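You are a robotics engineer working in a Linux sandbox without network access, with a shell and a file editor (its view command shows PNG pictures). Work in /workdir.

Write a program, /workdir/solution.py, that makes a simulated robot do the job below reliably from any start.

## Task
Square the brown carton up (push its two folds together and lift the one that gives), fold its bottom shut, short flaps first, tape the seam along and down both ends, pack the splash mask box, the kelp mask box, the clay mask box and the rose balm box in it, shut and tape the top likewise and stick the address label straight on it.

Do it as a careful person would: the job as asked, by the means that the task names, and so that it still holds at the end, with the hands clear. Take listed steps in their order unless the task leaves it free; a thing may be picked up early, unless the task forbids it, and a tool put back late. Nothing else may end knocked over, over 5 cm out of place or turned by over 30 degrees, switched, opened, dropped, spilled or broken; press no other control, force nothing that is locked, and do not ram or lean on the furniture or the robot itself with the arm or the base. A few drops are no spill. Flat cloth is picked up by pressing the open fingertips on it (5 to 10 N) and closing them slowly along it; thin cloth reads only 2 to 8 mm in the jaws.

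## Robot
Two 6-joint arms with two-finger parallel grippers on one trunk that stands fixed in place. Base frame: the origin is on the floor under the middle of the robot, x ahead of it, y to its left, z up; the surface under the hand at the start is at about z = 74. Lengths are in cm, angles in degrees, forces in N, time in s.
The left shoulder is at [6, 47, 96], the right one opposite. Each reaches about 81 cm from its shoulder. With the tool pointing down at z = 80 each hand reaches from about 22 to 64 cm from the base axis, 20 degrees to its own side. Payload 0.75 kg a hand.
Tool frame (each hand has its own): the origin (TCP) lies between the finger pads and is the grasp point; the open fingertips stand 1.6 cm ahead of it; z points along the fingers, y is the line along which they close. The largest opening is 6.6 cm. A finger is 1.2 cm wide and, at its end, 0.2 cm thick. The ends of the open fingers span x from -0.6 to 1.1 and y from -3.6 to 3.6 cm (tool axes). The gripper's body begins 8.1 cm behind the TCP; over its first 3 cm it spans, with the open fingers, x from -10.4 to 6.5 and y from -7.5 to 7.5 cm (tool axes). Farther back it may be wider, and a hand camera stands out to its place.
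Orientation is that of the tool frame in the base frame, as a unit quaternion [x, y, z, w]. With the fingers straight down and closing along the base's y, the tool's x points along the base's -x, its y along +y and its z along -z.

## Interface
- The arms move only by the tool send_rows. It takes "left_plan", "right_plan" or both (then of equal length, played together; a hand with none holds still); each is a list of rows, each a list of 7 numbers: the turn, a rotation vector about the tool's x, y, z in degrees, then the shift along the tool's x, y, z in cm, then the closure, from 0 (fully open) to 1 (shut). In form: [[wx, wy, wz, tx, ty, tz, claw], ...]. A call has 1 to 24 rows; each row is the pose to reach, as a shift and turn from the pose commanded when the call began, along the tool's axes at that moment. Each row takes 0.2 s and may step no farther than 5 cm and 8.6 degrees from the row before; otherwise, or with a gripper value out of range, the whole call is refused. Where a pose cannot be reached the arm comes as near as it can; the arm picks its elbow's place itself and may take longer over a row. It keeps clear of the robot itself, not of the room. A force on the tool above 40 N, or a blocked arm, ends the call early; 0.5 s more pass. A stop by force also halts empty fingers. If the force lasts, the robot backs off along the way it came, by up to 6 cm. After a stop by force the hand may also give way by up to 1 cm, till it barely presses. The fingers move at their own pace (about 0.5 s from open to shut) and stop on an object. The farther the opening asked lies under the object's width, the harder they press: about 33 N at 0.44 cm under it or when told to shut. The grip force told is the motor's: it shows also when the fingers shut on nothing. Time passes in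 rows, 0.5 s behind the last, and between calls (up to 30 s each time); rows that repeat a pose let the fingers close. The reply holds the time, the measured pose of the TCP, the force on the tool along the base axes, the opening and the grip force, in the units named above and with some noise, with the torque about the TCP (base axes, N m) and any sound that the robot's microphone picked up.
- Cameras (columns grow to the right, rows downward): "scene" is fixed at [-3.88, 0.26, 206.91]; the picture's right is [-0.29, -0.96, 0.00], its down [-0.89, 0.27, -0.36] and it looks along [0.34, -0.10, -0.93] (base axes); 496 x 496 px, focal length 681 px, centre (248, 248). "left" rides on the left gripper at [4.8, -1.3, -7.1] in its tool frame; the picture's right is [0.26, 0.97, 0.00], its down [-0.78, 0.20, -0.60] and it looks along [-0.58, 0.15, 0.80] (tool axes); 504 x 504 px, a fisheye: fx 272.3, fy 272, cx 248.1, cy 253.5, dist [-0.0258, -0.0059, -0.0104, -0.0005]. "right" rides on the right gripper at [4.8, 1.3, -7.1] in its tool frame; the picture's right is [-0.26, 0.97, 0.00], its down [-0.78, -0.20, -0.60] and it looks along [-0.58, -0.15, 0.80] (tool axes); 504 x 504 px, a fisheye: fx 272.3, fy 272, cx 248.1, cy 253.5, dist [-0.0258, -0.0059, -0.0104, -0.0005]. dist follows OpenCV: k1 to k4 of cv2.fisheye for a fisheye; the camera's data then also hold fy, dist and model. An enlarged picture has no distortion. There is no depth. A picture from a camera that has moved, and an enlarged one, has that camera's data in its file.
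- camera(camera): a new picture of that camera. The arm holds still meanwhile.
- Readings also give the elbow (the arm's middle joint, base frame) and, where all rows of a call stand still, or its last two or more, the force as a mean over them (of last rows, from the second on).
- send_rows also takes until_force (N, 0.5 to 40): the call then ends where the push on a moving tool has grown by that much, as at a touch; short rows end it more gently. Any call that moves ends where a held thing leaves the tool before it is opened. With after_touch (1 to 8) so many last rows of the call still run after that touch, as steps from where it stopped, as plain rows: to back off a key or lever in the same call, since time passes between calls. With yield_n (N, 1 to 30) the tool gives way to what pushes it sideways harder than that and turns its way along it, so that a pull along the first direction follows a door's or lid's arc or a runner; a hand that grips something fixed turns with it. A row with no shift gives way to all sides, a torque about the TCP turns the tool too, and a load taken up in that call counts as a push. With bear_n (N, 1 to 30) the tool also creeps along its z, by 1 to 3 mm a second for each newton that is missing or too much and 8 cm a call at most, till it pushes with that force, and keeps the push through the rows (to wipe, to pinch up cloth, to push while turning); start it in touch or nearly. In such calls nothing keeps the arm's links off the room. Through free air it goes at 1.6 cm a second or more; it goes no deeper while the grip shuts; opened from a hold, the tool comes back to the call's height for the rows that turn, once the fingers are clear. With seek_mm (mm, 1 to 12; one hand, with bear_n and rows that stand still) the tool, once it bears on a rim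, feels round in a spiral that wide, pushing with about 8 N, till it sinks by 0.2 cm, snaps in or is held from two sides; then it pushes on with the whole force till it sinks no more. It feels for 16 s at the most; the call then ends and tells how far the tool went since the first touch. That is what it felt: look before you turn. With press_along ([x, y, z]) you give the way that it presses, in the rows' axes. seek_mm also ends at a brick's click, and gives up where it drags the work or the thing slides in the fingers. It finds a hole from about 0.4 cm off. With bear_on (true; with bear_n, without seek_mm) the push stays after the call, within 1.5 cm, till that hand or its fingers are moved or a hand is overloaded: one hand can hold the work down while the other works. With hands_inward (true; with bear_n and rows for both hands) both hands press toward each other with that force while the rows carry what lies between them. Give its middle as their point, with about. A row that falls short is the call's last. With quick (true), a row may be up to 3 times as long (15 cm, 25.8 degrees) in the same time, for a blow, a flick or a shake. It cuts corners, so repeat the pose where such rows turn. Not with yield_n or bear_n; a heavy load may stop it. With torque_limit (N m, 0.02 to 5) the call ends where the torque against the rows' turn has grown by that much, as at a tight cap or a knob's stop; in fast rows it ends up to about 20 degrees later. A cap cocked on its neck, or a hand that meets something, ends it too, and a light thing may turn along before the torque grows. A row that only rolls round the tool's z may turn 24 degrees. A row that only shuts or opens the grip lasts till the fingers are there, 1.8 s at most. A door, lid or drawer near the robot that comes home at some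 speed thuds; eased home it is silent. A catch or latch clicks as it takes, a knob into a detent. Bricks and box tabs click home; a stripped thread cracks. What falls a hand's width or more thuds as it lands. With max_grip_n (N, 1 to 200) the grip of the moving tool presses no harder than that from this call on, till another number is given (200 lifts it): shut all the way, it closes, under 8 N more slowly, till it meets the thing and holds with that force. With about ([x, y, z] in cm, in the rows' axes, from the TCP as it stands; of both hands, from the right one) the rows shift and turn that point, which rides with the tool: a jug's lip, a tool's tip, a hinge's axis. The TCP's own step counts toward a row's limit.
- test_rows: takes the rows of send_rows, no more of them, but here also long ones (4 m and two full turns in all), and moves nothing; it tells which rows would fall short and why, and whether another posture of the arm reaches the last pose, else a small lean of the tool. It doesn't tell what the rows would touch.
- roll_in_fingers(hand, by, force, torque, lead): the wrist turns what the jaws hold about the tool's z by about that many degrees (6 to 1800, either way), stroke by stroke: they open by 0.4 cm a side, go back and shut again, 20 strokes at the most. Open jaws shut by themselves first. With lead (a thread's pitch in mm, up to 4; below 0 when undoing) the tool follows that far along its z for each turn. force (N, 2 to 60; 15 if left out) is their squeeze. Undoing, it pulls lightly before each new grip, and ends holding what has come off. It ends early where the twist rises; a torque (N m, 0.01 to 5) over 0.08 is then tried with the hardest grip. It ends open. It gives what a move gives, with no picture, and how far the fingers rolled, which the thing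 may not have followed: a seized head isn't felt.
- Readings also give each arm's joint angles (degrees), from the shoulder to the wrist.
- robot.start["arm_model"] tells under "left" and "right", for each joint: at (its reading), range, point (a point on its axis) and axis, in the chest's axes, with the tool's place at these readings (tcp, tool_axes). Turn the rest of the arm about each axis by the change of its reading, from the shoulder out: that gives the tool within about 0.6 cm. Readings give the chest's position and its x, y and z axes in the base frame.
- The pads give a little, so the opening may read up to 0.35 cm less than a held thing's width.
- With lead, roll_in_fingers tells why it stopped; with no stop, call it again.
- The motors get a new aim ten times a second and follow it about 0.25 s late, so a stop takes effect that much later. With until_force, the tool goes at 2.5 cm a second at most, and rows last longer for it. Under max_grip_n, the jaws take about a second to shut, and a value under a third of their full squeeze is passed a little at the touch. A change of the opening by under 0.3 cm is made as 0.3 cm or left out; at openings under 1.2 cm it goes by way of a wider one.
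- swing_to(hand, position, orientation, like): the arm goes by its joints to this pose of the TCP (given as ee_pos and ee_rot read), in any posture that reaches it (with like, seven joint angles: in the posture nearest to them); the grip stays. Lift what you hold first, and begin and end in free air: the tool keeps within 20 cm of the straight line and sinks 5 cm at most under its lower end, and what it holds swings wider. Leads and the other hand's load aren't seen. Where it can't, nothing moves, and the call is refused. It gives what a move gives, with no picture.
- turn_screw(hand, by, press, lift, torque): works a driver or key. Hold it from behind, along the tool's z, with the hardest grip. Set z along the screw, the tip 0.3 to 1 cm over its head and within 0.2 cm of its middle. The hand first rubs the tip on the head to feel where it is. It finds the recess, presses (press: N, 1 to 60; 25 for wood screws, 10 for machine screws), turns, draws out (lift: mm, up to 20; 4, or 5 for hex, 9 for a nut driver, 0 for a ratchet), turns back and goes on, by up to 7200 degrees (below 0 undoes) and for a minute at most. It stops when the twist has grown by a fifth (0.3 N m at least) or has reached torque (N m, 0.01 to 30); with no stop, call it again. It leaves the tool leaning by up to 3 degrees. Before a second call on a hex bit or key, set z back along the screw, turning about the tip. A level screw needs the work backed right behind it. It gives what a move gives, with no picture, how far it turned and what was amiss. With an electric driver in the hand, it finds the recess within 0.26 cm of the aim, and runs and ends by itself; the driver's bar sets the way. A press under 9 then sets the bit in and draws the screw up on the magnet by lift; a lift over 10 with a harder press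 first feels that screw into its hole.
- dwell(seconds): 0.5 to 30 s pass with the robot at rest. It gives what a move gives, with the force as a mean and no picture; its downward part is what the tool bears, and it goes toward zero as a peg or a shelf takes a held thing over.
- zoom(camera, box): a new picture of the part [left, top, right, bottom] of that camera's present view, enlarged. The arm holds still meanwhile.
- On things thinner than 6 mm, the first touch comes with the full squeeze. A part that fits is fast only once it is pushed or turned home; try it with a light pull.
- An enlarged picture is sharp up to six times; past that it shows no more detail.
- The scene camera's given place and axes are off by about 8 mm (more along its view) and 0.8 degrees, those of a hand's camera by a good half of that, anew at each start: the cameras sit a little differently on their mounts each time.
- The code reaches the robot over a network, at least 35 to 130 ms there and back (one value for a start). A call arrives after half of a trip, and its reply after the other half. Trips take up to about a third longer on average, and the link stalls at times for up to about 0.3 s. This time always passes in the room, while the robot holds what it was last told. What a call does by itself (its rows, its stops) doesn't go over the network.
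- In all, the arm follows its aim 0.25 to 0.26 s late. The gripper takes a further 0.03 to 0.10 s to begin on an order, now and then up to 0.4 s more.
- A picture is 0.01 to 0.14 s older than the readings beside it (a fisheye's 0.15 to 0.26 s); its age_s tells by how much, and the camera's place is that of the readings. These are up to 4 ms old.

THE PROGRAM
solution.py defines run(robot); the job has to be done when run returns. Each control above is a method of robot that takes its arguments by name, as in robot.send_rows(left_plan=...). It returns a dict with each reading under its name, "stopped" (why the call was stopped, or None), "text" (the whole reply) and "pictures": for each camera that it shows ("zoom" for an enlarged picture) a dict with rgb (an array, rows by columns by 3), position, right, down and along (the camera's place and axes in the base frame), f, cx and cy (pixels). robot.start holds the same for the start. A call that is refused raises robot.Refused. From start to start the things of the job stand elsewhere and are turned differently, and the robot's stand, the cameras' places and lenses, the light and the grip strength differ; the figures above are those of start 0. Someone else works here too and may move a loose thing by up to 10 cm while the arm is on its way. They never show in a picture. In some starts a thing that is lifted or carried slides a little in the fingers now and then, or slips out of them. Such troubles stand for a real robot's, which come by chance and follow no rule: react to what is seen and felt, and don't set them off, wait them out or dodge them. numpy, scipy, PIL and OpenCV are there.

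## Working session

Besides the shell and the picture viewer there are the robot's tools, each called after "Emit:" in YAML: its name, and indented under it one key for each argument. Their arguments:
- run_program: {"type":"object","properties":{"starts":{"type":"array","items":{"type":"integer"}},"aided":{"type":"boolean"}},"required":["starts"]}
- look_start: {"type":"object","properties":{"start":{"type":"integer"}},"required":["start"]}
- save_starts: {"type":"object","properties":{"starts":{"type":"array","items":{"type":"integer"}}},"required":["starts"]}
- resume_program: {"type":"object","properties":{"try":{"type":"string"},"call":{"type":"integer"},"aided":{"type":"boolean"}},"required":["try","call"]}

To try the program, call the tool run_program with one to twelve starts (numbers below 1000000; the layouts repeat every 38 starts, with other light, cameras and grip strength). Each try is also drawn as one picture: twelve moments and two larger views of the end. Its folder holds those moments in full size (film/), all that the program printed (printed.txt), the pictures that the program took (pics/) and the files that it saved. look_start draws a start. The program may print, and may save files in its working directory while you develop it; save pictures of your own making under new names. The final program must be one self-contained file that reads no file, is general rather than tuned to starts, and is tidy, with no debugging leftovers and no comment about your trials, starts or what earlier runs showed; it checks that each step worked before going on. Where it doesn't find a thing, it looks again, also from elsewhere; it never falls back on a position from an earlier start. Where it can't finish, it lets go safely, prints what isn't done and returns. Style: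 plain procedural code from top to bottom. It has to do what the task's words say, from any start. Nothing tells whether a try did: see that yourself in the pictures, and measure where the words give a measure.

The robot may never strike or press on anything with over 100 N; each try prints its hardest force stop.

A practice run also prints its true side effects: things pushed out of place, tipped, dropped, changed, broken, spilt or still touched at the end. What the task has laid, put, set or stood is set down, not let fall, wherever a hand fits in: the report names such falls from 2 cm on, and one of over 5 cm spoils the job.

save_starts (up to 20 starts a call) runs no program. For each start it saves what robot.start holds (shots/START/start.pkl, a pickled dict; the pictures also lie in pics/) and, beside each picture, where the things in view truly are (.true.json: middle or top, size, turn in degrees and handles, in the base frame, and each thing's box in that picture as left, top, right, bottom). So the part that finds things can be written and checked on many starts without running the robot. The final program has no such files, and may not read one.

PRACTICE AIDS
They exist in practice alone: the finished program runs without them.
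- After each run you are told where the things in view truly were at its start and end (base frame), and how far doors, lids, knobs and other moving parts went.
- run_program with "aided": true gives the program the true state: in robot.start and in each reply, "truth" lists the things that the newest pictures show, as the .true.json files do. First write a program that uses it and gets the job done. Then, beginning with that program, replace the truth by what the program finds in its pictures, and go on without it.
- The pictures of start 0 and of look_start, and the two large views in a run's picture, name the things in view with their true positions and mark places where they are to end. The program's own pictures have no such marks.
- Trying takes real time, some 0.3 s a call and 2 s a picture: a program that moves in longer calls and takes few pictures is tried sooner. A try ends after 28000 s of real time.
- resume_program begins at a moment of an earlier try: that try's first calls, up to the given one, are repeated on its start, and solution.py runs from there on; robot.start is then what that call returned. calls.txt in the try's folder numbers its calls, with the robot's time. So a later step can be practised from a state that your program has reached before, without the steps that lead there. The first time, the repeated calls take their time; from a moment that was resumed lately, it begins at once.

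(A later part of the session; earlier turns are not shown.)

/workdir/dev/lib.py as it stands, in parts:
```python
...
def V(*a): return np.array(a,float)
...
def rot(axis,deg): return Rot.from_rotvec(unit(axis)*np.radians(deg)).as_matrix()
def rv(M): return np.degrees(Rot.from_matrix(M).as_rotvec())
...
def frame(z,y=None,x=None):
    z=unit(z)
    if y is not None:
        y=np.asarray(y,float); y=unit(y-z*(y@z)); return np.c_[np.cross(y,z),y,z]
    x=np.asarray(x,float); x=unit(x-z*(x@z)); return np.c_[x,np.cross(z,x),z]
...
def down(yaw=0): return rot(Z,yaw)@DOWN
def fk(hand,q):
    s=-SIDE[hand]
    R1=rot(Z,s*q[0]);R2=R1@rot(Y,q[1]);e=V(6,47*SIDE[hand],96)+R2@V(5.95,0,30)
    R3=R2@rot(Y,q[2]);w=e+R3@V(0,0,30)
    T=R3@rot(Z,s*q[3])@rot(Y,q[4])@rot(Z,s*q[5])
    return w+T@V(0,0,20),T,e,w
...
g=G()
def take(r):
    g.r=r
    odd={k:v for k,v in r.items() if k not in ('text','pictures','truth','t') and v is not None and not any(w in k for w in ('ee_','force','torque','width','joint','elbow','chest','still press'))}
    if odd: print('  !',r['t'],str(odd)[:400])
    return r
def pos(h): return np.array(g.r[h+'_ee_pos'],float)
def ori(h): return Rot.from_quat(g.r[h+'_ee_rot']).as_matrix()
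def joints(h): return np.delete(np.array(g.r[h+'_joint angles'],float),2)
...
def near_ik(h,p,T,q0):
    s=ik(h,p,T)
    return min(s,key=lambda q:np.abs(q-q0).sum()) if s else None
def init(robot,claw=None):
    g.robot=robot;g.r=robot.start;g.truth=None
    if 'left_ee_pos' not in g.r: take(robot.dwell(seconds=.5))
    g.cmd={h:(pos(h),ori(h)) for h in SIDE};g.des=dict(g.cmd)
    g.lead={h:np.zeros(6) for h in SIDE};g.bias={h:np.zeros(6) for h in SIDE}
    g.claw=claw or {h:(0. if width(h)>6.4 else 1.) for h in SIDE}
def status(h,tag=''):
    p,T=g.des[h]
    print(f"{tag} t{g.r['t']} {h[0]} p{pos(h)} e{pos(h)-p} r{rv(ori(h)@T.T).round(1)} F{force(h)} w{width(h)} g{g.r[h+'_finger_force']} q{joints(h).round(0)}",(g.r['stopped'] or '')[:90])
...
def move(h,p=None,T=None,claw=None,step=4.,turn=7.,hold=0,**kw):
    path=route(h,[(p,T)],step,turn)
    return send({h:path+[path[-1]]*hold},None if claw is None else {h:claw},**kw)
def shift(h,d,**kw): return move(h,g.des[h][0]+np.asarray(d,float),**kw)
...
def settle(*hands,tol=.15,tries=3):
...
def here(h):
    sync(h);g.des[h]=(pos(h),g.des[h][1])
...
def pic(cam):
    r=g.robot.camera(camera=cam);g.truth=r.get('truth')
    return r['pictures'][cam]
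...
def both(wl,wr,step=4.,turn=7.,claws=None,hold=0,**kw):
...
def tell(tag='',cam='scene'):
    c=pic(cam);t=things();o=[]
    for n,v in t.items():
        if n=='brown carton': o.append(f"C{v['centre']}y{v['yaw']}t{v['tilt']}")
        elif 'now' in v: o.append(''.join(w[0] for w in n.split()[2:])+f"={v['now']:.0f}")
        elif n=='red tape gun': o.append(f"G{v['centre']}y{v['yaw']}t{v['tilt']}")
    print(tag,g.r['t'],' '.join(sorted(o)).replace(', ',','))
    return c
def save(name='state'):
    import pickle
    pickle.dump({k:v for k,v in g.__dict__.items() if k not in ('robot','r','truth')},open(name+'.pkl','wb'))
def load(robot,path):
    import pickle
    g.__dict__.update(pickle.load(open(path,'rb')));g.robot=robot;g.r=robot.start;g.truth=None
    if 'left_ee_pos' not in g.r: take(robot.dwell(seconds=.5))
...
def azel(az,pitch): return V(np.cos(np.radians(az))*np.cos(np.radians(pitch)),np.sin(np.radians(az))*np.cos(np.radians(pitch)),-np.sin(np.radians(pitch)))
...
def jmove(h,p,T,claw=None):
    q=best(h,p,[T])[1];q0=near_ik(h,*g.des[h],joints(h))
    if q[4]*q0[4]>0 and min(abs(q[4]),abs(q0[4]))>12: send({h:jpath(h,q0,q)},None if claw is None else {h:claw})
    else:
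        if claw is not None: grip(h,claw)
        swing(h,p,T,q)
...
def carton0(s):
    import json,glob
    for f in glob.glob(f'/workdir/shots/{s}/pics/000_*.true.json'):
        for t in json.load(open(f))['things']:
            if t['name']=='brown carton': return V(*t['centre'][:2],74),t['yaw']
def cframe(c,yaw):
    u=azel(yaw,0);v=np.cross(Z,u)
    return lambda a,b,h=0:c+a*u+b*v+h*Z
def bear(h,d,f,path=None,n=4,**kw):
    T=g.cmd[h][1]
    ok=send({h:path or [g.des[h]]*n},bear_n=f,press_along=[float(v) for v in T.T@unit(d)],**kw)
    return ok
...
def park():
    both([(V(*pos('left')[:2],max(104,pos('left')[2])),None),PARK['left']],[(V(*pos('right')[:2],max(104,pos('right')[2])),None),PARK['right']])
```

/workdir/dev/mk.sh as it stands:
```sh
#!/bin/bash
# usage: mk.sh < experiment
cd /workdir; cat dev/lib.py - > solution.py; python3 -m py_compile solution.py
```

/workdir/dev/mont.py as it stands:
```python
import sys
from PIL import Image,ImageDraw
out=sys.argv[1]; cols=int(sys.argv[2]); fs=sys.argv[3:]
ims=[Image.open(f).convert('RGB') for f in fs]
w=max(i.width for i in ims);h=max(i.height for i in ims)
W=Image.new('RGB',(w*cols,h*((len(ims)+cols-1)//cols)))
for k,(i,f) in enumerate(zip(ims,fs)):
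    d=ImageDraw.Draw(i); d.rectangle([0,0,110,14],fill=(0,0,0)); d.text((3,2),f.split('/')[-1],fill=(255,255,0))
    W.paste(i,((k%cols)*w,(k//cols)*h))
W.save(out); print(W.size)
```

Emit:
run_program:
  starts: [24]
  aided: true

```text
start 24: the program ran to its end; ended at 39 s after 38 calls; force stops 0; side effects: order carton left bottom is still touched; picture: runs/028_start24/film.png
truly, at the start (base frame, cm): brown carton middle [46.2, -3.3, 74.2], turned -90.0 degrees; splash mask box middle [47.6, 17.2, 76.3], turned 78.0 degrees; brown carton inside top [41.2, -3.3, 81.8], turned -90.0 degrees; kelp mask box middle [65.0, 14.0, 75.8], turned 129.0 degrees; clay mask box middle [46.6, 33.3, 76.3], turned -170.0 degrees; rose balm box middle [32.3, 23.3, 75.6], turned 86.0 degrees; address label middle [57.7, 27.8, 81.5], turned -90.0 degrees; brown carton front bottom flap middle [36.8, -3.3, 74.2], turned to 0.0 degrees (shut 90.0, open 0.0); brown carton back bottom flap middle [36.8, -18.2, 75.1], turned to 0.0 degrees (shut 90.0, open 0.0); brown carton left bottom flap middle [37.2, 0.3, 74.8], turned to 0.0 degrees (shut 90.0, open 0.0); brown carton back wall middle [46.2, -18.2, 75.1], turned to 178.0 degrees (shut 90.0, open 0.0); brown carton left wall middle [46.2, 0.3, 74.8], turned to 2.0 degrees (shut 90.0, open 0.0); label feeder middle [60.3, 27.7, 77.7], turned -90.0 degrees; small pink bowl middle [38.2, 51.7, 75.8], turned -90.0 degrees; brown carton front top flap middle [55.6, -3.3, 74.2], turned to 0.0 degrees (shut 90.0, open 0.0); brown carton left top flap middle [55.2, 0.3, 74.8], turned to 0.0 degrees (shut 90.0, open 0.0)
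truly, at the end (base frame, cm): splash mask box middle [47.6, 17.2, 76.3], turned 78.0 degrees; brown carton inside top [41.7, -3.8, 81.8], turned -89.0 degrees; kelp mask box middle [65.0, 14.0, 75.8], turned 129.0 degrees; clay mask box middle [46.6, 33.3, 76.3], turned -170.0 degrees; rose balm box middle [32.3, 23.3, 75.6], turned 86.0 degrees; address label middle [57.7, 27.8, 81.5], turned -90.0 degrees; brown carton front bottom flap middle [37.3, -3.8, 74.2], turned to -0.1 degrees (shut 90.0, open 0.0); brown carton left bottom flap middle [37.6, -0.3, 74.8], turned to 0.6 degrees (shut 90.0, open 0.0); brown carton back bottom flap middle [37.5, -18.8, 75.1], turned to 0.0 degrees (shut 90.0, open 0.0); brown carton left wall middle [46.6, -0.2, 74.8], turned to 2.0 degrees (shut 90.0, open 0.0); brown carton back wall middle [46.9, -18.7, 75.1], turned to 178.0 degrees (shut 90.0, open 0.0); brown carton back top flap middle [56.3, -18.5, 75.1], turned to 0.0 degrees (shut 90.0, open 0.0); brown carton front top flap middle [56.1, -3.5, 74.2], turned to -0.0 degrees (shut 90.0, open 0.0); brown carton left top flap middle [55.6, 0.0, 74.8], turned to 0.0 degrees (shut 90.0, open 0.0); red tape gun middle [48.6, -44.4, 76.9], turned 10.0 degrees; carton leaflet middle [82.1, -10.7, 87.3], turned -90.0 degrees
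truly, parts that move: brown carton front bottom flap turns from 90 (shut) to 0 (open) degrees: 0 at the start, -0.1 to 0 on the way, -0.1 at the end; brown carton back bottom flap turns from 90 (shut) to 0 (open) degrees: 0 at the start, 0 to 0 on the way, 0 at the end; brown carton left bottom flap turns from 90 (shut) to 0 (open) degrees: 0 at the start, 0 to 0.6 on the way, 0.6 at the end; brown carton back wall turns from 90 (shut) to 0 (open) degrees: 178 at the start, 178 to 178 on the way, 178 at the end; brown carton left wall turns from 90 (shut) to 0 (open) degrees: 2 at the start, 2 to 2 on the way, 2 at the end; brown carton front top flap turns from 90 (shut) to 0 (open) degrees: 0 at the start, 0 to 0 on the way, -0 at the end; brown carton left top flap turns from 90 (shut) to 0 (open) degrees: 0 at the start, 0 to 0 on the way, 0 at the end; brown carton back top flap turns from 90 (shut) to 0 (open) degrees: 0 at the start, 0 to 0 on the way, 0 at the end
 t10.0 l p[31.15 -4.47 76.63] e[0.09 0.04 0.08] r[0.2 0.  0.2] F[ 0.1  0.4 -2.1] w0.0 g22.4 q[ 77.  51.  79. -60.  47.  17.] 
touch t12.2 l p[31.22 -4.99 75.85] e[ 0.16 -0.48 -0.7 ] r[-0.9 -0.3  0.2] F[-0.7  2.4  0.8] w0.0 g22.8 q[ 77.  52.  78. -61.  46.  19.] 
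table tip z 74.69905631945815
  ! 14.5 {'the left wrist leant on something, up to 4 N': ''}
  ! 15.3 {'the left wrist leant on something, up to 6 N': ''}
 t17.2 l p[31.04 -4.49 76.6 ] e[-0.02  0.02  0.1 ] r[0.1 0.1 0.1] F[-1.1  3.   0. ] w0.0 g22.7 q[ 77.  51.  79. -60.  46.  17.] 
 t18.8 l p[33.52 -4.56 76.72] e[ 0.16 -0.05  0.22] r[-0.2  0.3  0.1] F[-0.9  4.4  1.2] w0.0 g22.7 q[ 74.  52.  77. -60.  45.  14.] 
 18.8 C[46.2,-3.3,74.2]y-90.0t0 G[48.6,-44.4,76.9]y10.0t0 bbf=0 btf=0 bw=178 fbf=0 ftf=0 lbf=0 ltf=0 lw=2
pin t21.2 l p[33.88 -5.07 76.42] e[ 0.52 -0.56 -0.08] r[-0.8 -0.8 -0.2] F[-3.8  6.7 12.2] w0.0 g22.8 q[ 74.  53.  76. -61.  45.  15.] 
rel 0.5700000000000074
 21.2 C[46.5,-3.7,74.2]y-90.0t0 G[48.6,-44.4,76.9]y10.0t0 bbf=0 btf=0 bw=178 fbf=-0 ftf=0 lbf=0 ltf=0 lw=2
 t26.5 r p[ 43.19 -31.03  75.86] e[-0.01  0.15  0.01] r[-0.   0.1 -0.1] F[-1.9  0.1  0.5] w0.0 g23.5 q[ 11.  32. 113.  42.  38. -23.] 
 t28.7 r p[ 43.48 -30.64  75.75] e[ 0.28  0.54 -0.1 ] r[-0.4  0.3 -0.9] F[-2.2 -4.6  2.1] w0.0 g23.1 q[ 12.  32. 113.  42.  38. -21.] 
 28.7 G[48.6,-44.4,76.9]y10.0t0 bbf=0 btf=0 bw=178 fbf=-0 ftf=0 lbf=0 ltf=0 lw=2
 t30.3 r p[ 43.29 -29.45  77.96] e[0.09 1.5  0.04] r[ 0.2 -0.   0.2] F[ 1.   0.2 -2.1] w0.0 g23.7 q[ 14.  29. 113.  40.  40. -18.] 
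 30.3 G[48.6,-44.4,76.9]y10.0t0 bbf=0 btf=0 bw=178 fbf=-0 ftf=-0 lbf=1 ltf=0 lw=2
 t32.2 r p[ 43.27 -27.49  80.4 ] e[ 0.07  2.79 -0.02] r[0.1 0.2 0. ] F[ 0.1 -0.5 -1.4] w0.0 g23.8 q[ 16.  26. 111.  37.  42. -12.] 
 32.2 G[48.6,-44.4,76.9]y10.0t0 bbf=0 btf=0 bw=178 fbf=-0 ftf=-0 lbf=1 ltf=0 lw=2
 t34.1 r p[ 43.27 -25.03  82.72] e[ 0.07  4.15 -0.06] r[-0.   0.2  0. ] F[ 0.1 -1.3 -1.4] w0.0 g23.3 q[ 20.  24. 109.  35.  44.  -4.] 
 34.1 G[48.6,-44.4,76.9]y10.0t0 bbf=0 btf=0 bw=178 fbf=-0 ftf=-0 lbf=1 ltf=0 lw=2
 t36.4 r p[ 43.17 -20.57  85.67] e[-0.03  6.24 -0.19] r[-0.4  0.2  0. ] F[ 0.3 -0.6 -1.4] w0.0 g23.3 q[ 26.  23. 103.  31.  48.   6.] 
 36.4 G[48.6,-44.4,76.9]y10.0t0 bbf=0 btf=0 bw=178 fbf=-0 ftf=-0 lbf=1 ltf=0 lw=2
 t38.6 r p[ 43.35 -15.3   89.05] e[0.15 8.43 0.82] r[ 0.1 -0.9  0.2] F[-2.  -1.4  0.3] w0.0 g24.0 q[32. 23. 95. 27. 51. 16.] 
 38.6 G[48.6,-44.4,76.9]y10.0t0 bbf=0 btf=0 bw=178 fbf=-0 ftf=-0 lbf=1 ltf=0 lw=2
```

```bash
cd /workdir; r=$(ls -d runs/* | sort | tail -1); head -8 $r/printed.txt; python3 dev/mont.py view/a.png 3 $(ls $r/pics/*_left.png | tail -2) $(ls $r/pics/*_scene.png | tail -1)
```

```text
 t10.0 l p[31.15 -4.47 76.63] e[0.09 0.04 0.08] r[0.2 0.  0.2] F[ 0.1  0.4 -2.1] w0.0 g22.4 q[ 77.  51.  79. -60.  47.  17.] 
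touch t12.2 l p[31.22 -4.99 75.85] e[ 0.16 -0.48 -0.7 ] r[-0.9 -0.3  0.2] F[-0.7  2.4  0.8] w0.0 g22.8 q[ 77.  52.  78. -61.  46.  19.] 
table tip z 74.69905631945815
  ! 14.5 {'the left wrist leant on something, up to 4 N': ''}
  ! 15.3 {'the left wrist leant on something, up to 6 N': ''}
 t17.2 l p[31.04 -4.49 76.6 ] e[-0.02  0.02  0.1 ] r[0.1 0.1 0.1] F[-1.1  3.   0. ] w0.0 g22.7 q[ 77.  51.  79. -60.  46.  17.] 
 t18.8 l p[33.52 -4.56 76.72] e[ 0.16 -0.05  0.22] r[-0.2  0.3  0.1] F[-0.9  4.4  1.2] w0.0 g22.7 q[ 74.  52.  77. -60.  45.  14.] 
 18.8 C[46.2,-3.3,74.2]y-90.0t0 G[48.6,-44.4,76.9]y10.0t0 bbf=0 btf=0 bw=178 fbf=0 ftf=0 lbf=0 ltf=0 lw=2
(1512, 504)
```

View /workdir/view/a.png

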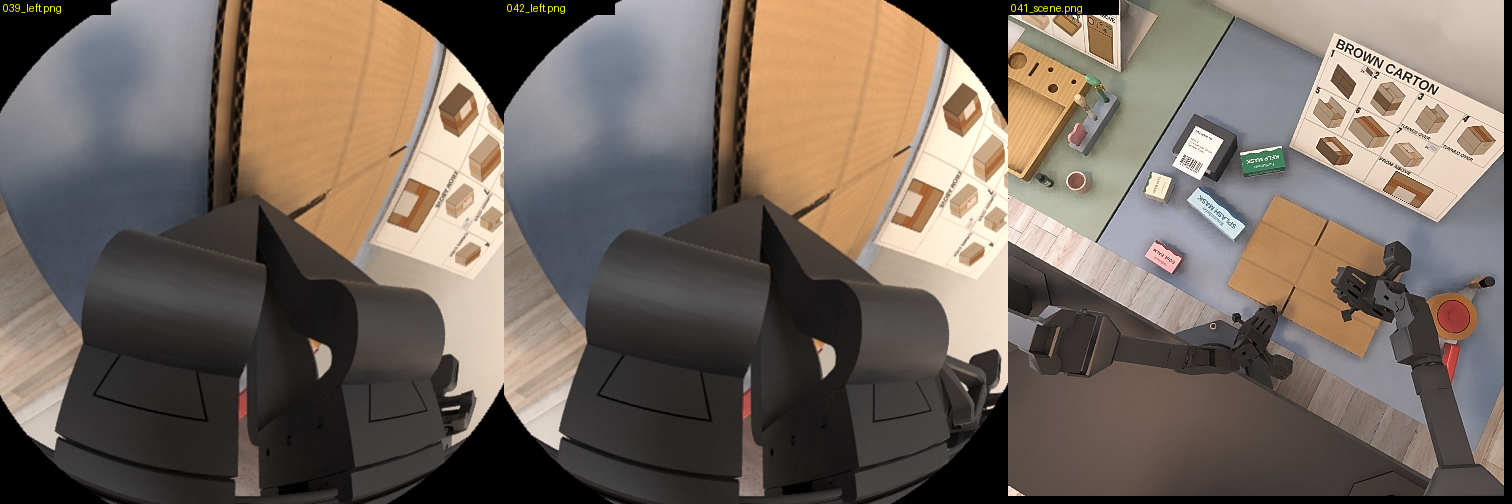

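```bash
cd /workdir; sed -i "s/f\"={v\['now'\]:.0f}\"/f\"={v['now']:.1f}\"/" dev/lib.py; dev/mk.sh <<'E'
def run(robot):
    init(robot);park()
    c,yaw=carton0(24);P=cframe(c,yaw)
    TL=frame(azel(-90,66),x=-Z);TR=frame(azel(90,60),x=-Z)
    oL=TL@V(1.1,0,1.6);oR=TR@V(1.1,0,1.6)
    pl=P(-13,-1);pr=P(27.5,-1)
    jmove('left',pl-oL+V(0,0,10),TL);jmove('right',pr-oR+V(0,0,10),TR)
    both([(pl-oL+V(0,0,1),None)],[(pr-oR+V(0,0,1),None)]);settle('left','right')
    z0={}
    for h,o in (('left',oL),('right',oR)):
        bear(h,-Z,8,n=8);status(h,'touch');z0[h]=pos(h)[2];print(z0[h]+o[2]);here(h);shift(h,V(0,0,2),step=1)
    g.z0=z0;g.k=dict(pl=pl-oL,pr=pr-oR,TL=TL,TR=TR)
    save()
    both([(V(*(pl-oL)[:2],z0['left']+.05),TL)],[(V(*(pr-oR)[:2],z0['right']+.4),TR)],step=.6);settle('left','right',tol=.08)
    both([(V(*(P(-11.3,-1)-oL)[:2],z0['left']+.05),TL)],[(V(*(P(26,-1)-oR)[:2],z0['right']+.4),TR)],step=.6)
    status('left');status('right');pic('left');pic('right')
    for f in (10,20,30):
        both([(None,None)],[(None,None)],hold=8,bear_n=f,hands_inward=True);status('left');status('right');tell()
    for k in range(4):
        both([(None,None)],[(g.des['right'][0]+V(0,0,.8),None)],step=.2,bear_n=30,hands_inward=True);status('left');status('right');tell()
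    pic('left');pic('right')
E
```

```text
(no output)
```

Emit:
run_program:
  starts: [24]
  aided: true

```text
start 24: the program ran to its end; ended at 39 s after 34 calls; force stops 2, the hardest at 41 N; side effects: order carton is still touched; order carton back is still touched; order carton left is still touched; order splash is still touched; picture: runs/029_start24/film.png
truly, at the start (base frame, cm): brown carton middle [46.2, -3.3, 74.2], turned -90.0 degrees; splash mask box middle [47.6, 17.2, 76.3], turned 78.0 degrees; brown carton inside top [41.2, -3.3, 81.8], turned -90.0 degrees; kelp mask box middle [65.0, 14.0, 75.8], turned 129.0 degrees; clay mask box middle [46.6, 33.3, 76.3], turned -170.0 degrees; rose balm box middle [32.3, 23.3, 75.6], turned 86.0 degrees; address label middle [57.7, 27.8, 81.5], turned -90.0 degrees; brown carton front bottom flap middle [36.8, -3.3, 74.2], turned to 0.0 degrees (shut 90.0, open 0.0); brown carton back bottom flap middle [36.8, -18.2, 75.1], turned to 0.0 degrees (shut 90.0, open 0.0); brown carton left bottom flap middle [37.2, 0.3, 74.8], turned to 0.0 degrees (shut 90.0, open 0.0); brown carton back wall middle [46.2, -18.2, 75.1], turned to 178.0 degrees (shut 90.0, open 0.0); brown carton left wall middle [46.2, 0.3, 74.8], turned to 2.0 degrees (shut 90.0, open 0.0); label feeder middle [60.3, 27.7, 77.7], turned -90.0 degrees; small pink bowl middle [38.2, 51.7, 75.8], turned -90.0 degrees; brown carton front top flap middle [55.6, -3.3, 74.2], turned to 0.0 degrees (shut 90.0, open 0.0); brown carton left top flap middle [55.2, 0.3, 74.8], turned to 0.0 degrees (shut 90.0, open 0.0)
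truly, at the end (base frame, cm): splash mask box middle [49.9, 17.4, 76.3], turned 95.0 degrees; brown carton inside top [48.0, -4.2, 81.8], turned -96.0 degrees; kelp mask box middle [65.0, 14.0, 75.8], turned 129.0 degrees; clay mask box middle [46.6, 33.3, 76.3], turned -170.0 degrees; rose balm box middle [32.3, 23.3, 75.6], turned 86.0 degrees; address label middle [57.7, 27.8, 81.5], turned -90.0 degrees; brown carton right wall middle [51.1, -23.1, 74.7], turned to 4.1 degrees (shut 90.0, open 0.0); brown carton left wall middle [53.3, -1.2, 75.1], turned to 4.1 degrees (shut 90.0, open 0.0); brown carton left bottom flap middle [44.3, -0.3, 75.1], turned to 0.0 degrees (shut 90.0, open 0.0); red tape gun middle [48.6, -44.4, 76.9], turned 10.0 degrees; brown carton right bottom flap middle [42.2, -22.2, 74.7], turned to 0.0 degrees (shut 90.0, open 0.0); brown carton back wall middle [51.5, -19.6, 75.6], turned to 175.9 degrees (shut 90.0, open 0.0); brown carton right top flap middle [60.1, -24.0, 74.7], turned to -0.0 degrees (shut 90.0, open 0.0); brown carton left top flap middle [62.2, -2.0, 75.1], turned to 0.0 degrees (shut 90.0, open 0.0); brown carton front bottom flap middle [43.6, -3.8, 74.2], turned to 0.1 degrees (shut 90.0, open 0.0); brown carton back bottom flap middle [42.1, -18.6, 75.6], turned to 0.0 degrees (shut 90.0, open 0.0)
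truly, parts that move: brown carton front bottom flap turns from 90 (shut) to 0 (open) degrees: 0 at the start, 0 to 0.1 on the way, 0.1 at the end; brown carton back bottom flap turns from 90 (shut) to 0 (open) degrees: 0 at the start, 0 to 0 on the way, 0 at the end; brown carton left bottom flap turns from 90 (shut) to 0 (open) degrees: 0 at the start, 0 to 0 on the way, 0 at the end; brown carton back wall turns from 90 (shut) to 0 (open) degrees: 178 at the start, 175.8 to 178 on the way, 175.9 at the end; brown carton left wall turns from 90 (shut) to 0 (open) degrees: 2 at the start, 2 to 4.1 on the way, 4.1 at the end; brown carton front top flap turns from 90 (shut) to 0 (open) degrees: 0 at the start, 0 to 0 on the way, 0 at the end; brown carton left top flap turns from 90 (shut) to 0 (open) degrees: 0 at the start, 0 to 0 on the way, 0 at the end; brown carton back top flap turns from 90 (shut) to 0 (open) degrees: 0 at the start, 0 to 0 on the way, 0 at the end
 hardest at 41 N', 'stopped in row 4 (left hand)': 'the force on the tool passed its limit at 40 N (the readings are from after the stop); the commanded pose is now the measured one'}
 t33.5 l p[48.66  8.42 76.12] e[0. 0. 0.] r[4.1 1.1 2.2] F[0.9 0.6 2.2] w6.59 g0.1 q[ 37.  52.  68.  21.  50. -63.] stopped in row 4 (left hand): the force on the tool passed its limit at 40 N (the readings
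 t33.5 r p[ 47.89 -31.09  75.77] e[0. 0. 0.] r[-2.7 -1.2 -4.1] F[ 1.6 -2.3  3.6] w6.59 g0.0 q[  10.   36.  105.   44.   40. -111.] stopped in row 4 (left hand): the force on the tool passed its limit at 40 N (the readings
 33.5 C[49.2,-4.0,74.2]y-96.0t0 G[48.6,-44.4,76.9]y10.0t0 btf=0.0 bw=178.0 lbf=0.0 ltf=0.0 lw=2.0 rbf=0.0 rtf=-0.0 rw=2.0
  ! 35.1 {'stops so far': '2, the hardest at 41 N'}
 t35.1 l p[49.61  8.22 76.11] e[ 0.95 -0.2  -0.01] r[5.2 1.2 2.8] F[-6.7 14.4  5.5] w6.59 g0.0 q[ 37.  54.  64.  19.  53. -61.] 
 t35.1 r p[ 47.83 -31.2   75.77] e[-0.06 -0.11 -0.8 ] r[-3.8 -0.3 -5.6] F[ -1.2 -11.1  -1.2] w6.59 g0.0 q[  10.   36.  105.   42.   40. -108.] 
 35.1 C[50.6,-4.1,74.2]y-94.0t0 G[48.6,-44.4,76.9]y10.0t0 bw=178.0 fbf=0.1 lbf=0.0 ltf=0.0 lw=2.0 rbf=0.0 rtf=-0.0 rw=2.0
  ! 36.6 {'stops so far': '2, the hardest at 41 N'}
 t36.6 l p[51.18  7.96 76.15] e[ 2.52 -0.46  0.03] r[6.3 0.9 4. ] F[-7.8 21.9  8. ] w6.59 g0.1 q[ 36.  57.  57.  17.  56. -58.] 
 t36.6 r p[ 48.53 -31.41  76.07] e[ 0.64 -0.32 -1.3 ] r[-5.  -0.4 -7.2] F[ -1.9 -21.   -0.3] w6.59 g0.0 q[  10.   36.  104.   40.   39. -104.] 
 36.6 C[51.9,-4.5,74.2]y-95.0t0 G[48.6,-44.4,76.9]y10.0t0 bw=177.3 fbf=0.1 lbf=0.0 ltf=0.0 lw=2.7 rbf=0.0 rtf=-0.0 rw=2.7
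  ! 38.4 {'stopped': 'stopped in row 4 (right hand): the arm was blocked (hand on something outside); the commanded pose is now the measured one', 'stops so far': '3, the hardest at 41 N', 'stopped in row 4 (right hand)': 'the arm was blocked (hand on something outside); the commanded pose is now the measured one'}
 t38.4 l p[52.32  7.91 76.12] e[0. 0. 0.] r[7.  0.8 5.1] F[-0.6  0.2  1.6] w6.59 g0.0 q[ 36.  59.  52.  15.  58. -56.] stopped in row 4 (right hand): the arm was blocked (hand on something outside); the comman
 t38.4 r p[ 49.18 -31.6   76.51] e[0. 0. 0.] r[-5.8 -0.7 -8.2] F[-1.1 -2.2 -0.3] w6.59 g0.0 q[  10.   35.  103.   37.   39. -101.] stopped in row 4 (right hand): the arm was blocked (hand on something outside); the comman
 38.4 C[53.0,-4.7,74.2]y-96.0t0 G[48.6,-44.4,76.9]y10.0t0 bw=175.9 fbf=0.1 lbf=0.0 ltf=0.0 lw=4.1 rbf=0.0 rtf=-0.0 rw=4.1
```

```bash
cd /workdir; r=$(ls -d runs/* | sort | tail -1); head -8 $r/printed.txt; python3 dev/mont.py view/a.png 3 $(ls $r/pics/*_left.png | tail -2) $(ls $r/pics/*_scene.png | tail -1) $(ls $r/pics/*_right.png | tail -2)
```

```text
touch t15.7 l p[45.83  9.   76.3 ] e[ 0.63 -0.35 -0.61] r[-1.3 -1.6 -0.4] F[-6.   5.6  8.4] w6.59 g0.1 q[ 37.  45.  83.  31.  40. -76.] 
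74.39091696038845
touch t18.9 r p[ 45.26 -30.65  75.56] e[ 0.06 -0.   -1.38] r[ 0.5 -1.   0.4] F[-9.7 -4.2 15.2] w6.44 g0.0 q[   9.   35.  109.   49.   41. -121.] 
73.6243593539449
 t25.1 l p[45.45  9.18 76.14] e[ 0.25  1.53 -0.21] r[1.6 1.3 0.3] F[-9.3 20.9 23.7] w6.59 g0.0 q[ 37.  46.  80.  27.  44. -70.] 
 t25.1 r p[ 45.74 -29.94  75.65] e[ 0.54 -0.79 -0.31] r[-0.5 -0.6 -0.3] F[-2.  -8.3  4.9] w6.59 g0.0 q[  10.   35.  108.   48.   41. -117.] 
 t27.9 l p[45.46  9.16 76.13] e[ 0.26  1.51 -0.22] r[1.5 1.2 0.3] F[-4.  15.4 21.4] w6.59 g0.2 q[ 37.  46.  80.  27.  44. -71.] 
 t27.9 r p[ 45.77 -29.95  75.65] e[ 0.57 -0.8  -0.31] r[-0.5 -0.6 -0.3] F[-1.7 -6.8  1.5] w6.59 g0.0 q[  10.   35.  108.   48.   41. -117.] 
(1512, 1008)
```

View /workdir/view/a.png

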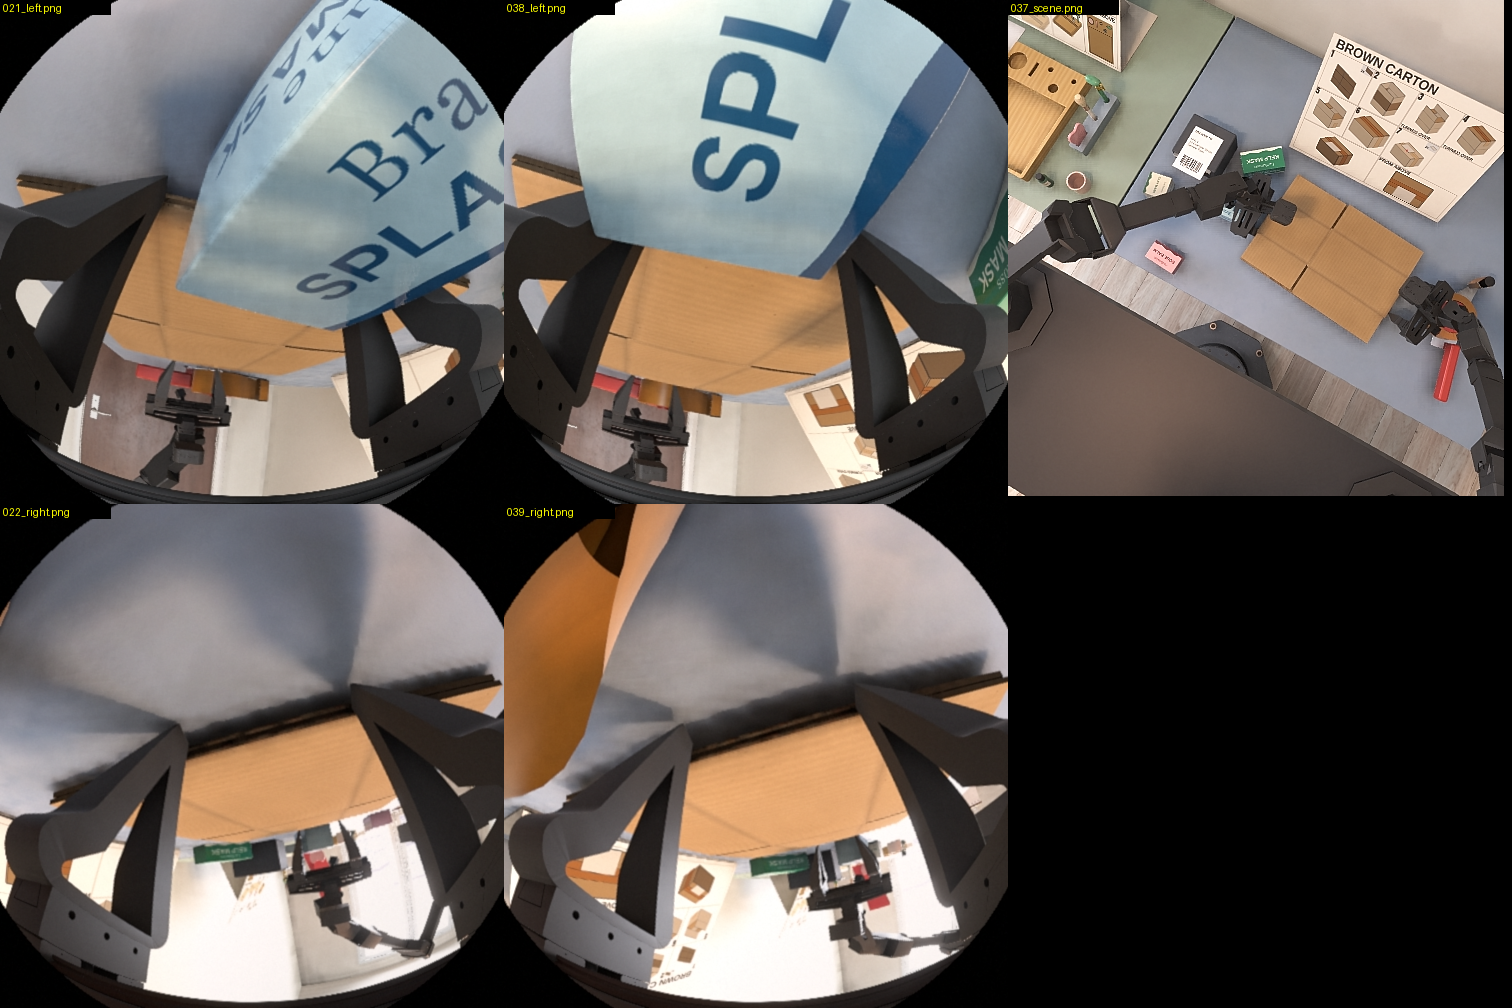

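```bash
cd /workdir; cat >> dev/lib.py <<'E'
def jac(h,q):
    p,T=fk(h,q)[:2];J=np.zeros((6,6))
    for i in range(6):
        d=q.copy();d[i]+=.01;p2,T2=fk(h,d)[:2]
        J[:3,i]=(p2-p)/100/np.radians(.01);J[3:,i]=rv(T2@T.T)/.01
    return J
E
dev/mk.sh <<'E'
import pickle
def run(robot):
    init(robot);park();out=[]
    def rec(h):
        take(robot.dwell(seconds=.6))
        out.append((h,g.cmd[h],pos(h),ori(h),joints(h),V(*g.r[h+'_mean force']),V(*g.r[h+'_torque'])))
    for h,p,T in (('right',V(28,-30,74),down(0)),('right',V(62,-30,74),frame(azel(20,60),x=-Z)),('left',V(28,5,74),frame(azel(-90,70),x=-Z))):
        p=p-1.6*T[:,2]
        move(h,p+V(0,0,20),T,claw=1);rec(h);move(h,p+V(0,0,2));rec(h)
        for d in (V(0,0,-1.2),V(1,0,-1.2),V(-1,0,-1.2),V(0,1,-1.2),V(0,-1,-1.2),V(0,0,-1.8),V(0,0,-.5),V(0,0,-1.2)):
            move(h,p+d,step=.5,comp=False);rec(h)
        for a in (X,Y,Z):
            for s in (3,-3):
                move(h,None,rot(a,s)@T,comp=False);rec(h)
        move(h,p+V(0,0,20),T);rec(h);park()
    pickle.dump(out,open('k.pkl','wb'))
E
```

```text
(no output)
```

Emit:
run_program:
  starts: [24]
  aided: true

```text
start 24: the program ran to its end; ended at 142 s after 106 calls; force stops 8, the hardest at 50 N; side effects: none; picture: runs/030_start24/film.png
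truly, at the start (base frame, cm): brown carton middle [46.2, -3.3, 74.2], turned -90.0 degrees; splash mask box middle [47.6, 17.2, 76.3], turned 78.0 degrees; brown carton inside top [41.2, -3.3, 81.8], turned -90.0 degrees; kelp mask box middle [65.0, 14.0, 75.8], turned 129.0 degrees; clay mask box middle [46.6, 33.3, 76.3], turned -170.0 degrees; rose balm box middle [32.3, 23.3, 75.6], turned 86.0 degrees; address label middle [57.7, 27.8, 81.5], turned -90.0 degrees; brown carton front bottom flap middle [36.8, -3.3, 74.2], turned to 0.0 degrees (shut 90.0, open 0.0); brown carton back bottom flap middle [36.8, -18.2, 75.1], turned to 0.0 degrees (shut 90.0, open 0.0); brown carton left bottom flap middle [37.2, 0.3, 74.8], turned to 0.0 degrees (shut 90.0, open 0.0); brown carton back wall middle [46.2, -18.2, 75.1], turned to 178.0 degrees (shut 90.0, open 0.0); brown carton left wall middle [46.2, 0.3, 74.8], turned to 2.0 degrees (shut 90.0, open 0.0); label feeder middle [60.3, 27.7, 77.7], turned -90.0 degrees; small pink bowl middle [38.2, 51.7, 75.8], turned -90.0 degrees; brown carton front top flap middle [55.6, -3.3, 74.2], turned to 0.0 degrees (shut 90.0, open 0.0); brown carton left top flap middle [55.2, 0.3, 74.8], turned to 0.0 degrees (shut 90.0, open 0.0)
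truly, at the end (base frame, cm): brown carton middle [46.2, -3.3, 74.2], turned -90.0 degrees; splash mask box middle [47.6, 17.2, 76.3], turned 78.0 degrees; brown carton inside top [41.2, -3.3, 81.8], turned -90.0 degrees; kelp mask box middle [65.0, 14.0, 75.8], turned 129.0 degrees; clay mask box middle [46.6, 33.3, 76.3], turned -170.0 degrees; rose balm box middle [32.3, 23.3, 75.6], turned 86.0 degrees; address label middle [57.7, 27.8, 81.5], turned -90.0 degrees; brown carton back bottom flap middle [36.8, -18.2, 75.1], turned to 0.0 degrees (shut 90.0, open 0.0); red tape gun middle [48.6, -44.4, 76.9], turned 10.0 degrees; brown carton back wall middle [46.2, -18.2, 75.1], turned to 178.0 degrees (shut 90.0, open 0.0); small pink bowl middle [38.2, 51.7, 75.8], turned -90.0 degrees; label feeder middle [60.3, 27.7, 77.7], turned -90.0 degrees; kelp oil vial middle [34.7, 59.2, 76.8], turned -90.0 degrees; brown carton left bottom flap middle [37.2, 0.3, 74.8], turned to 0.0 degrees (shut 90.0, open 0.0); pink massage stone middle [48.2, 56.8, 78.5], turned -90.0 degrees; brown carton back top flap middle [55.6, -18.2, 75.1], turned to 0.0 degrees (shut 90.0, open 0.0)
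truly, parts that move: brown carton front bottom flap turns from 90 (shut) to 0 (open) degrees: 0 at the start, 0 to 0 on the way, 0 at the end; brown carton back bottom flap turns from 90 (shut) to 0 (open) degrees: 0 at the start, 0 to 0 on the way, 0 at the end; brown carton left bottom flap turns from 90 (shut) to 0 (open) degrees: 0 at the start, 0 to 0 on the way, 0 at the end; brown carton back wall turns from 90 (shut) to 0 (open) degrees: 178 at the start, 178 to 178 on the way, 178 at the end; brown carton left wall turns from 90 (shut) to 0 (open) degrees: 2 at the start, 2 to 2 on the way, 2 at the end; brown carton front top flap turns from 90 (shut) to 0 (open) degrees: 0 at the start, 0 to 0 on the way, 0 at the end; brown carton left top flap turns from 90 (shut) to 0 (open) degrees: 0 at the start, 0 to 0 on the way, 0 at the end; brown carton back top flap turns from 90 (shut) to 0 (open) degrees: 0 at the start, 0 to 0 on the way, 0 at the end
s now the measured one', 'stops so far': '6, the hardest at 50 N', 'stopped in row 7 (left hand)': 'the force on the tool passed its limit at 50 N (the readings are from after the stop); the commanded pose is now the measured one'}
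  ! 103.5 {'stops so far': '6, the hardest at 50 N'}
  ! 105.2 {'stopped': 'stopped in row 5 (left hand): the force on the tool passed its limit at 40 N (the readings are from after the stop); the commanded pose is now the measured one', 'stops so far': '7, the hardest at 50 N', 'stopped in row 5 (left hand)': 'the force on the tool passed its limit at 40 N (the readings are from after the stop); the commanded pose is now the measured one'}
  ! 106.4 {'stops so far': '7, the hardest at 50 N'}
  ! 108.0 {'stops so far': '7, the hardest at 50 N'}
  ! 109.3 {'stops so far': '7, the hardest at 50 N'}
  ! 110.5 {'stops so far': '7, the hardest at 50 N'}
  ! 111.7 {'stops so far': '7, the hardest at 50 N'}
  ! 113.3 {'stopped': 'stopped in row 4 (left hand): the force on the tool passed its limit at 40 N (the readings are from after the stop); the commanded pose is now the measured one', 'stops so far': '8, the hardest at 50 N', 'stopped in row 4 (left hand)': 'the force on the tool passed its limit at 40 N (the readings are from after the stop); the commanded pose is now the measured one'}
  ! 114.5 {'stops so far': '8, the hardest at 50 N'}
  ! 116.4 {'stops so far': '8, the hardest at 50 N'}
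  ! 117.6 {'stops so far': '8, the hardest at 50 N'}
  ! 118.8 {'stops so far': '8, the hardest at 50 N'}
  ! 120.1 {'stops so far': '8, the hardest at 50 N'}
  ! 121.1 {'stops so far': '8, the hardest at 50 N'}
  ! 122.3 {'stops so far': '8, the hardest at 50 N'}
  ! 123.1 {'stops so far': '8, the hardest at 50 N'}
  ! 124.4 {'stops so far': '8, the hardest at 50 N'}
  ! 125.2 {'stops so far': '8, the hardest at 50 N'}
  ! 126.4 {'stops so far': '8, the hardest at 50 N'}
  ! 127.5 {'stops so far': '8, the hardest at 50 N'}
  ! 128.7 {'stops so far': '8, the hardest at 50 N'}
  ! 129.5 {'stops so far': '8, the hardest at 50 N'}
  ! 130.7 {'stops so far': '8, the hardest at 50 N'}
  ! 131.6 {'stops so far': '8, the hardest at 50 N'}
  ! 132.8 {'stops so far': '8, the hardest at 50 N'}
  ! 133.7 {'stops so far': '8, the hardest at 50 N'}
  ! 134.9 {'stops so far': '8, the hardest at 50 N'}
  ! 136.8 {'stops so far': '8, the hardest at 50 N'}
  ! 138.0 {'stops so far': '8, the hardest at 50 N'}
  ! 142.0 {'stops so far': '8, the hardest at 50 N'}
```

```bash
cd /workdir; cat > dev/kfit.py <<'E'
import sys,glob,pickle;sys.path.insert(0,'/workdir/dev')
from lib import *
out=pickle.load(open(sorted(glob.glob('runs/*/k.pkl'))[-1],'rb'))
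D=[];Tq=[]
for h,c,p,T,q,F,M in out:
    qc=near_ik(h,*c,q);qm=near_ik(h,p,T,q)
    tau=-jac(h,qm).T@np.r_[F,M];D.append(qc-qm);Tq.append(tau)
D=np.array(D);Tq=np.array(Tq)
for i in range(0,len(D),3): print(out[i][0][0],D[i],Tq[i],out[i][5])
n=len(D)//3
for k in range(3):
  s=slice(k*n,k*n+n)
  for j in range(6):
    A=np.c_[D[s,j],np.ones(n)];c=np.linalg.lstsq(A,Tq[s,j],rcond=None)[0]
    print(k,j,'Nm/deg %.3f Nm/rad %.0f off %.2f deg rms %.3f span %.2f'%(c[0],np.degrees(c[0]),-c[1]/c[0],np.std(A@c-Tq[s,j]),np.ptp(Tq[s,j])))
E
python3 dev/kfit.py
```

```text
r [ 0.5   0.83 -0.11 -0.58  0.46  1.02] [0.02 0.24 0.27 0.09 0.   0.07] [ 0.27 -0.22  0.92]
r [ 0.11  0.52  0.08 -1.45 -0.5   1.44] [ 0.   -0.06  0.53  0.02  0.32  0.02] [ 1.18  0.83 -1.41]
r [-1.79  2.33  0.4  -1.72 -1.77  0.58] [-1.89  6.33  1.39 -0.68 -0.91 -0.05] [-7.38  3.09 26.29]
r [-0.2   1.5  -0.91 -1.78  0.53  1.99] [-0.26  1.43  0.25 -0.07 -0.22  0.02] [-1.4   0.    6.01]
r [-0.45  1.95 -1.42 -1.06  0.95  1.3 ] [-0.14 -0.12 -0.59 -0.05 -0.3  -0.01] [-1.44 -0.48  0.59]
r [-0.36  1.62 -1.06 -1.05  0.71  1.41] [0.04 0.09 0.08 0.01 0.01 0.01] [ 0.17 -0.08  0.29]
r [ 0.04  1.12 -0.74 -4.71  0.06  4.17] [ 0.04  0.37  0.2  -0.03  0.03 -0.03] [ 0.03 -0.01  0.73]
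r [  0.66   1.44  -0.71 -12.41   4.24  12.4 ] [-0.02  5.84  5.38 -0.15  2.06 -0.  ] [7.45 2.33 7.23]
r [  0.53   2.92  -2.13 -11.14   3.1   11.28] [-0.21  9.57  0.92 -0.07 -0.64 -0.02] [-16.31  -4.65  22.68]
r [  0.9    1.94  -1.56 -15.22   2.06  15.32] [ 0.31  6.37  1.53 -0.07 -0.04 -0.  ] [-7.29 -2.83 13.86]
r [  0.54   2.08  -1.75 -17.44   3.32  17.34] [-0.38  8.22  1.79 -0.11  0.08 -0.05] [-10.41  -2.48  18.13]
r [ 1.27  2.47 -6.98 -4.01  5.32  4.14] [-0.1  -0.74 -0.44 -0.09 -0.07 -0.04] [ 0.2   0.25 -1.38]
l [ 0.62 -0.34  0.5  -1.44 -0.31  2.21] [0.04 0.46 0.22 0.02 0.07 0.04] [0.03 0.24 0.91]
l [ 0.08  1.45  1.64 -1.66 -1.9   1.99] [-0.45  7.36  2.12 -0.31 -0.53 -0.01] [-3.48  4.64 18.47]
l [ 0.63  1.09 -0.12 -5.12  0.99  5.65] [-0.29  4.4   3.78 -0.38  0.98  0.04] [ 1.66 -4.22  7.27]
l [ 0.98  1.98  0.12 -4.86 -0.88  5.27] [ 0.71  8.99  2.45 -0.27 -0.45 -0.05] [-2.38  7.64 22.59]
l [ 0.71  2.26 -0.77 -5.58  1.1   6.21] [ 0.11  7.4   3.27 -0.29  0.35 -0.01] [-1.02  2.31 16.65]
0 0 Nm/deg 0.884 Nm/rad 51 off 0.02 deg rms 0.279 span 3.25
0 1 Nm/deg 1.907 Nm/rad 109 off 0.50 deg rms 1.966 span 6.75
0 2 Nm/deg 0.928 Nm/rad 53 off -0.65 deg rms 0.770 span 4.84
0 3 Nm/deg 0.203 Nm/rad 12 off -1.23 deg rms 0.205 span 1.19
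0 4 Nm/deg 0.541 Nm/rad 31 off 0.84 deg rms 0.699 span 3.65
0 5 Nm/deg -0.005 Nm/rad -0 off 1.13 deg rms 0.030 span 0.12
1 0 Nm/deg 0.603 Nm/rad 35 off 0.70 deg rms 0.337 span 2.04
1 1 Nm/deg 3.231 Nm/rad 185 off 0.28 deg rms 2.474 span 11.95
1 2 Nm/deg 0.464 Nm/rad 27 off -5.87 deg rms 1.248 span 5.82
1 3 Nm/deg 0.008 Nm/rad 0 off -0.22 deg rms 0.067 span 0.33
1 4 Nm/deg 0.246 Nm/rad 14 off 2.05 deg rms 0.585 span 3.19
1 5 Nm/deg -0.001 Nm/rad -0 off -5.96 deg rms 0.027 span 0.11
2 0 Nm/deg 0.985 Nm/rad 56 off 0.54 deg rms 0.327 span 2.33
2 1 Nm/deg 3.694 Nm/rad 212 off -0.16 deg rms 1.157 span 13.71
2 2 Nm/deg -0.044 Nm/rad -2 off 39.75 deg rms 1.409 span 4.43
2 3 Nm/deg 0.059 Nm/rad 3 off -0.41 deg rms 0.128 span 0.65
2 4 Nm/deg 0.397 Nm/rad 23 off 0.21 deg rms 0.421 span 2.35
2 5 Nm/deg -0.003 Nm/rad -0 off -0.61 deg rms 0.033 span 0.12
```

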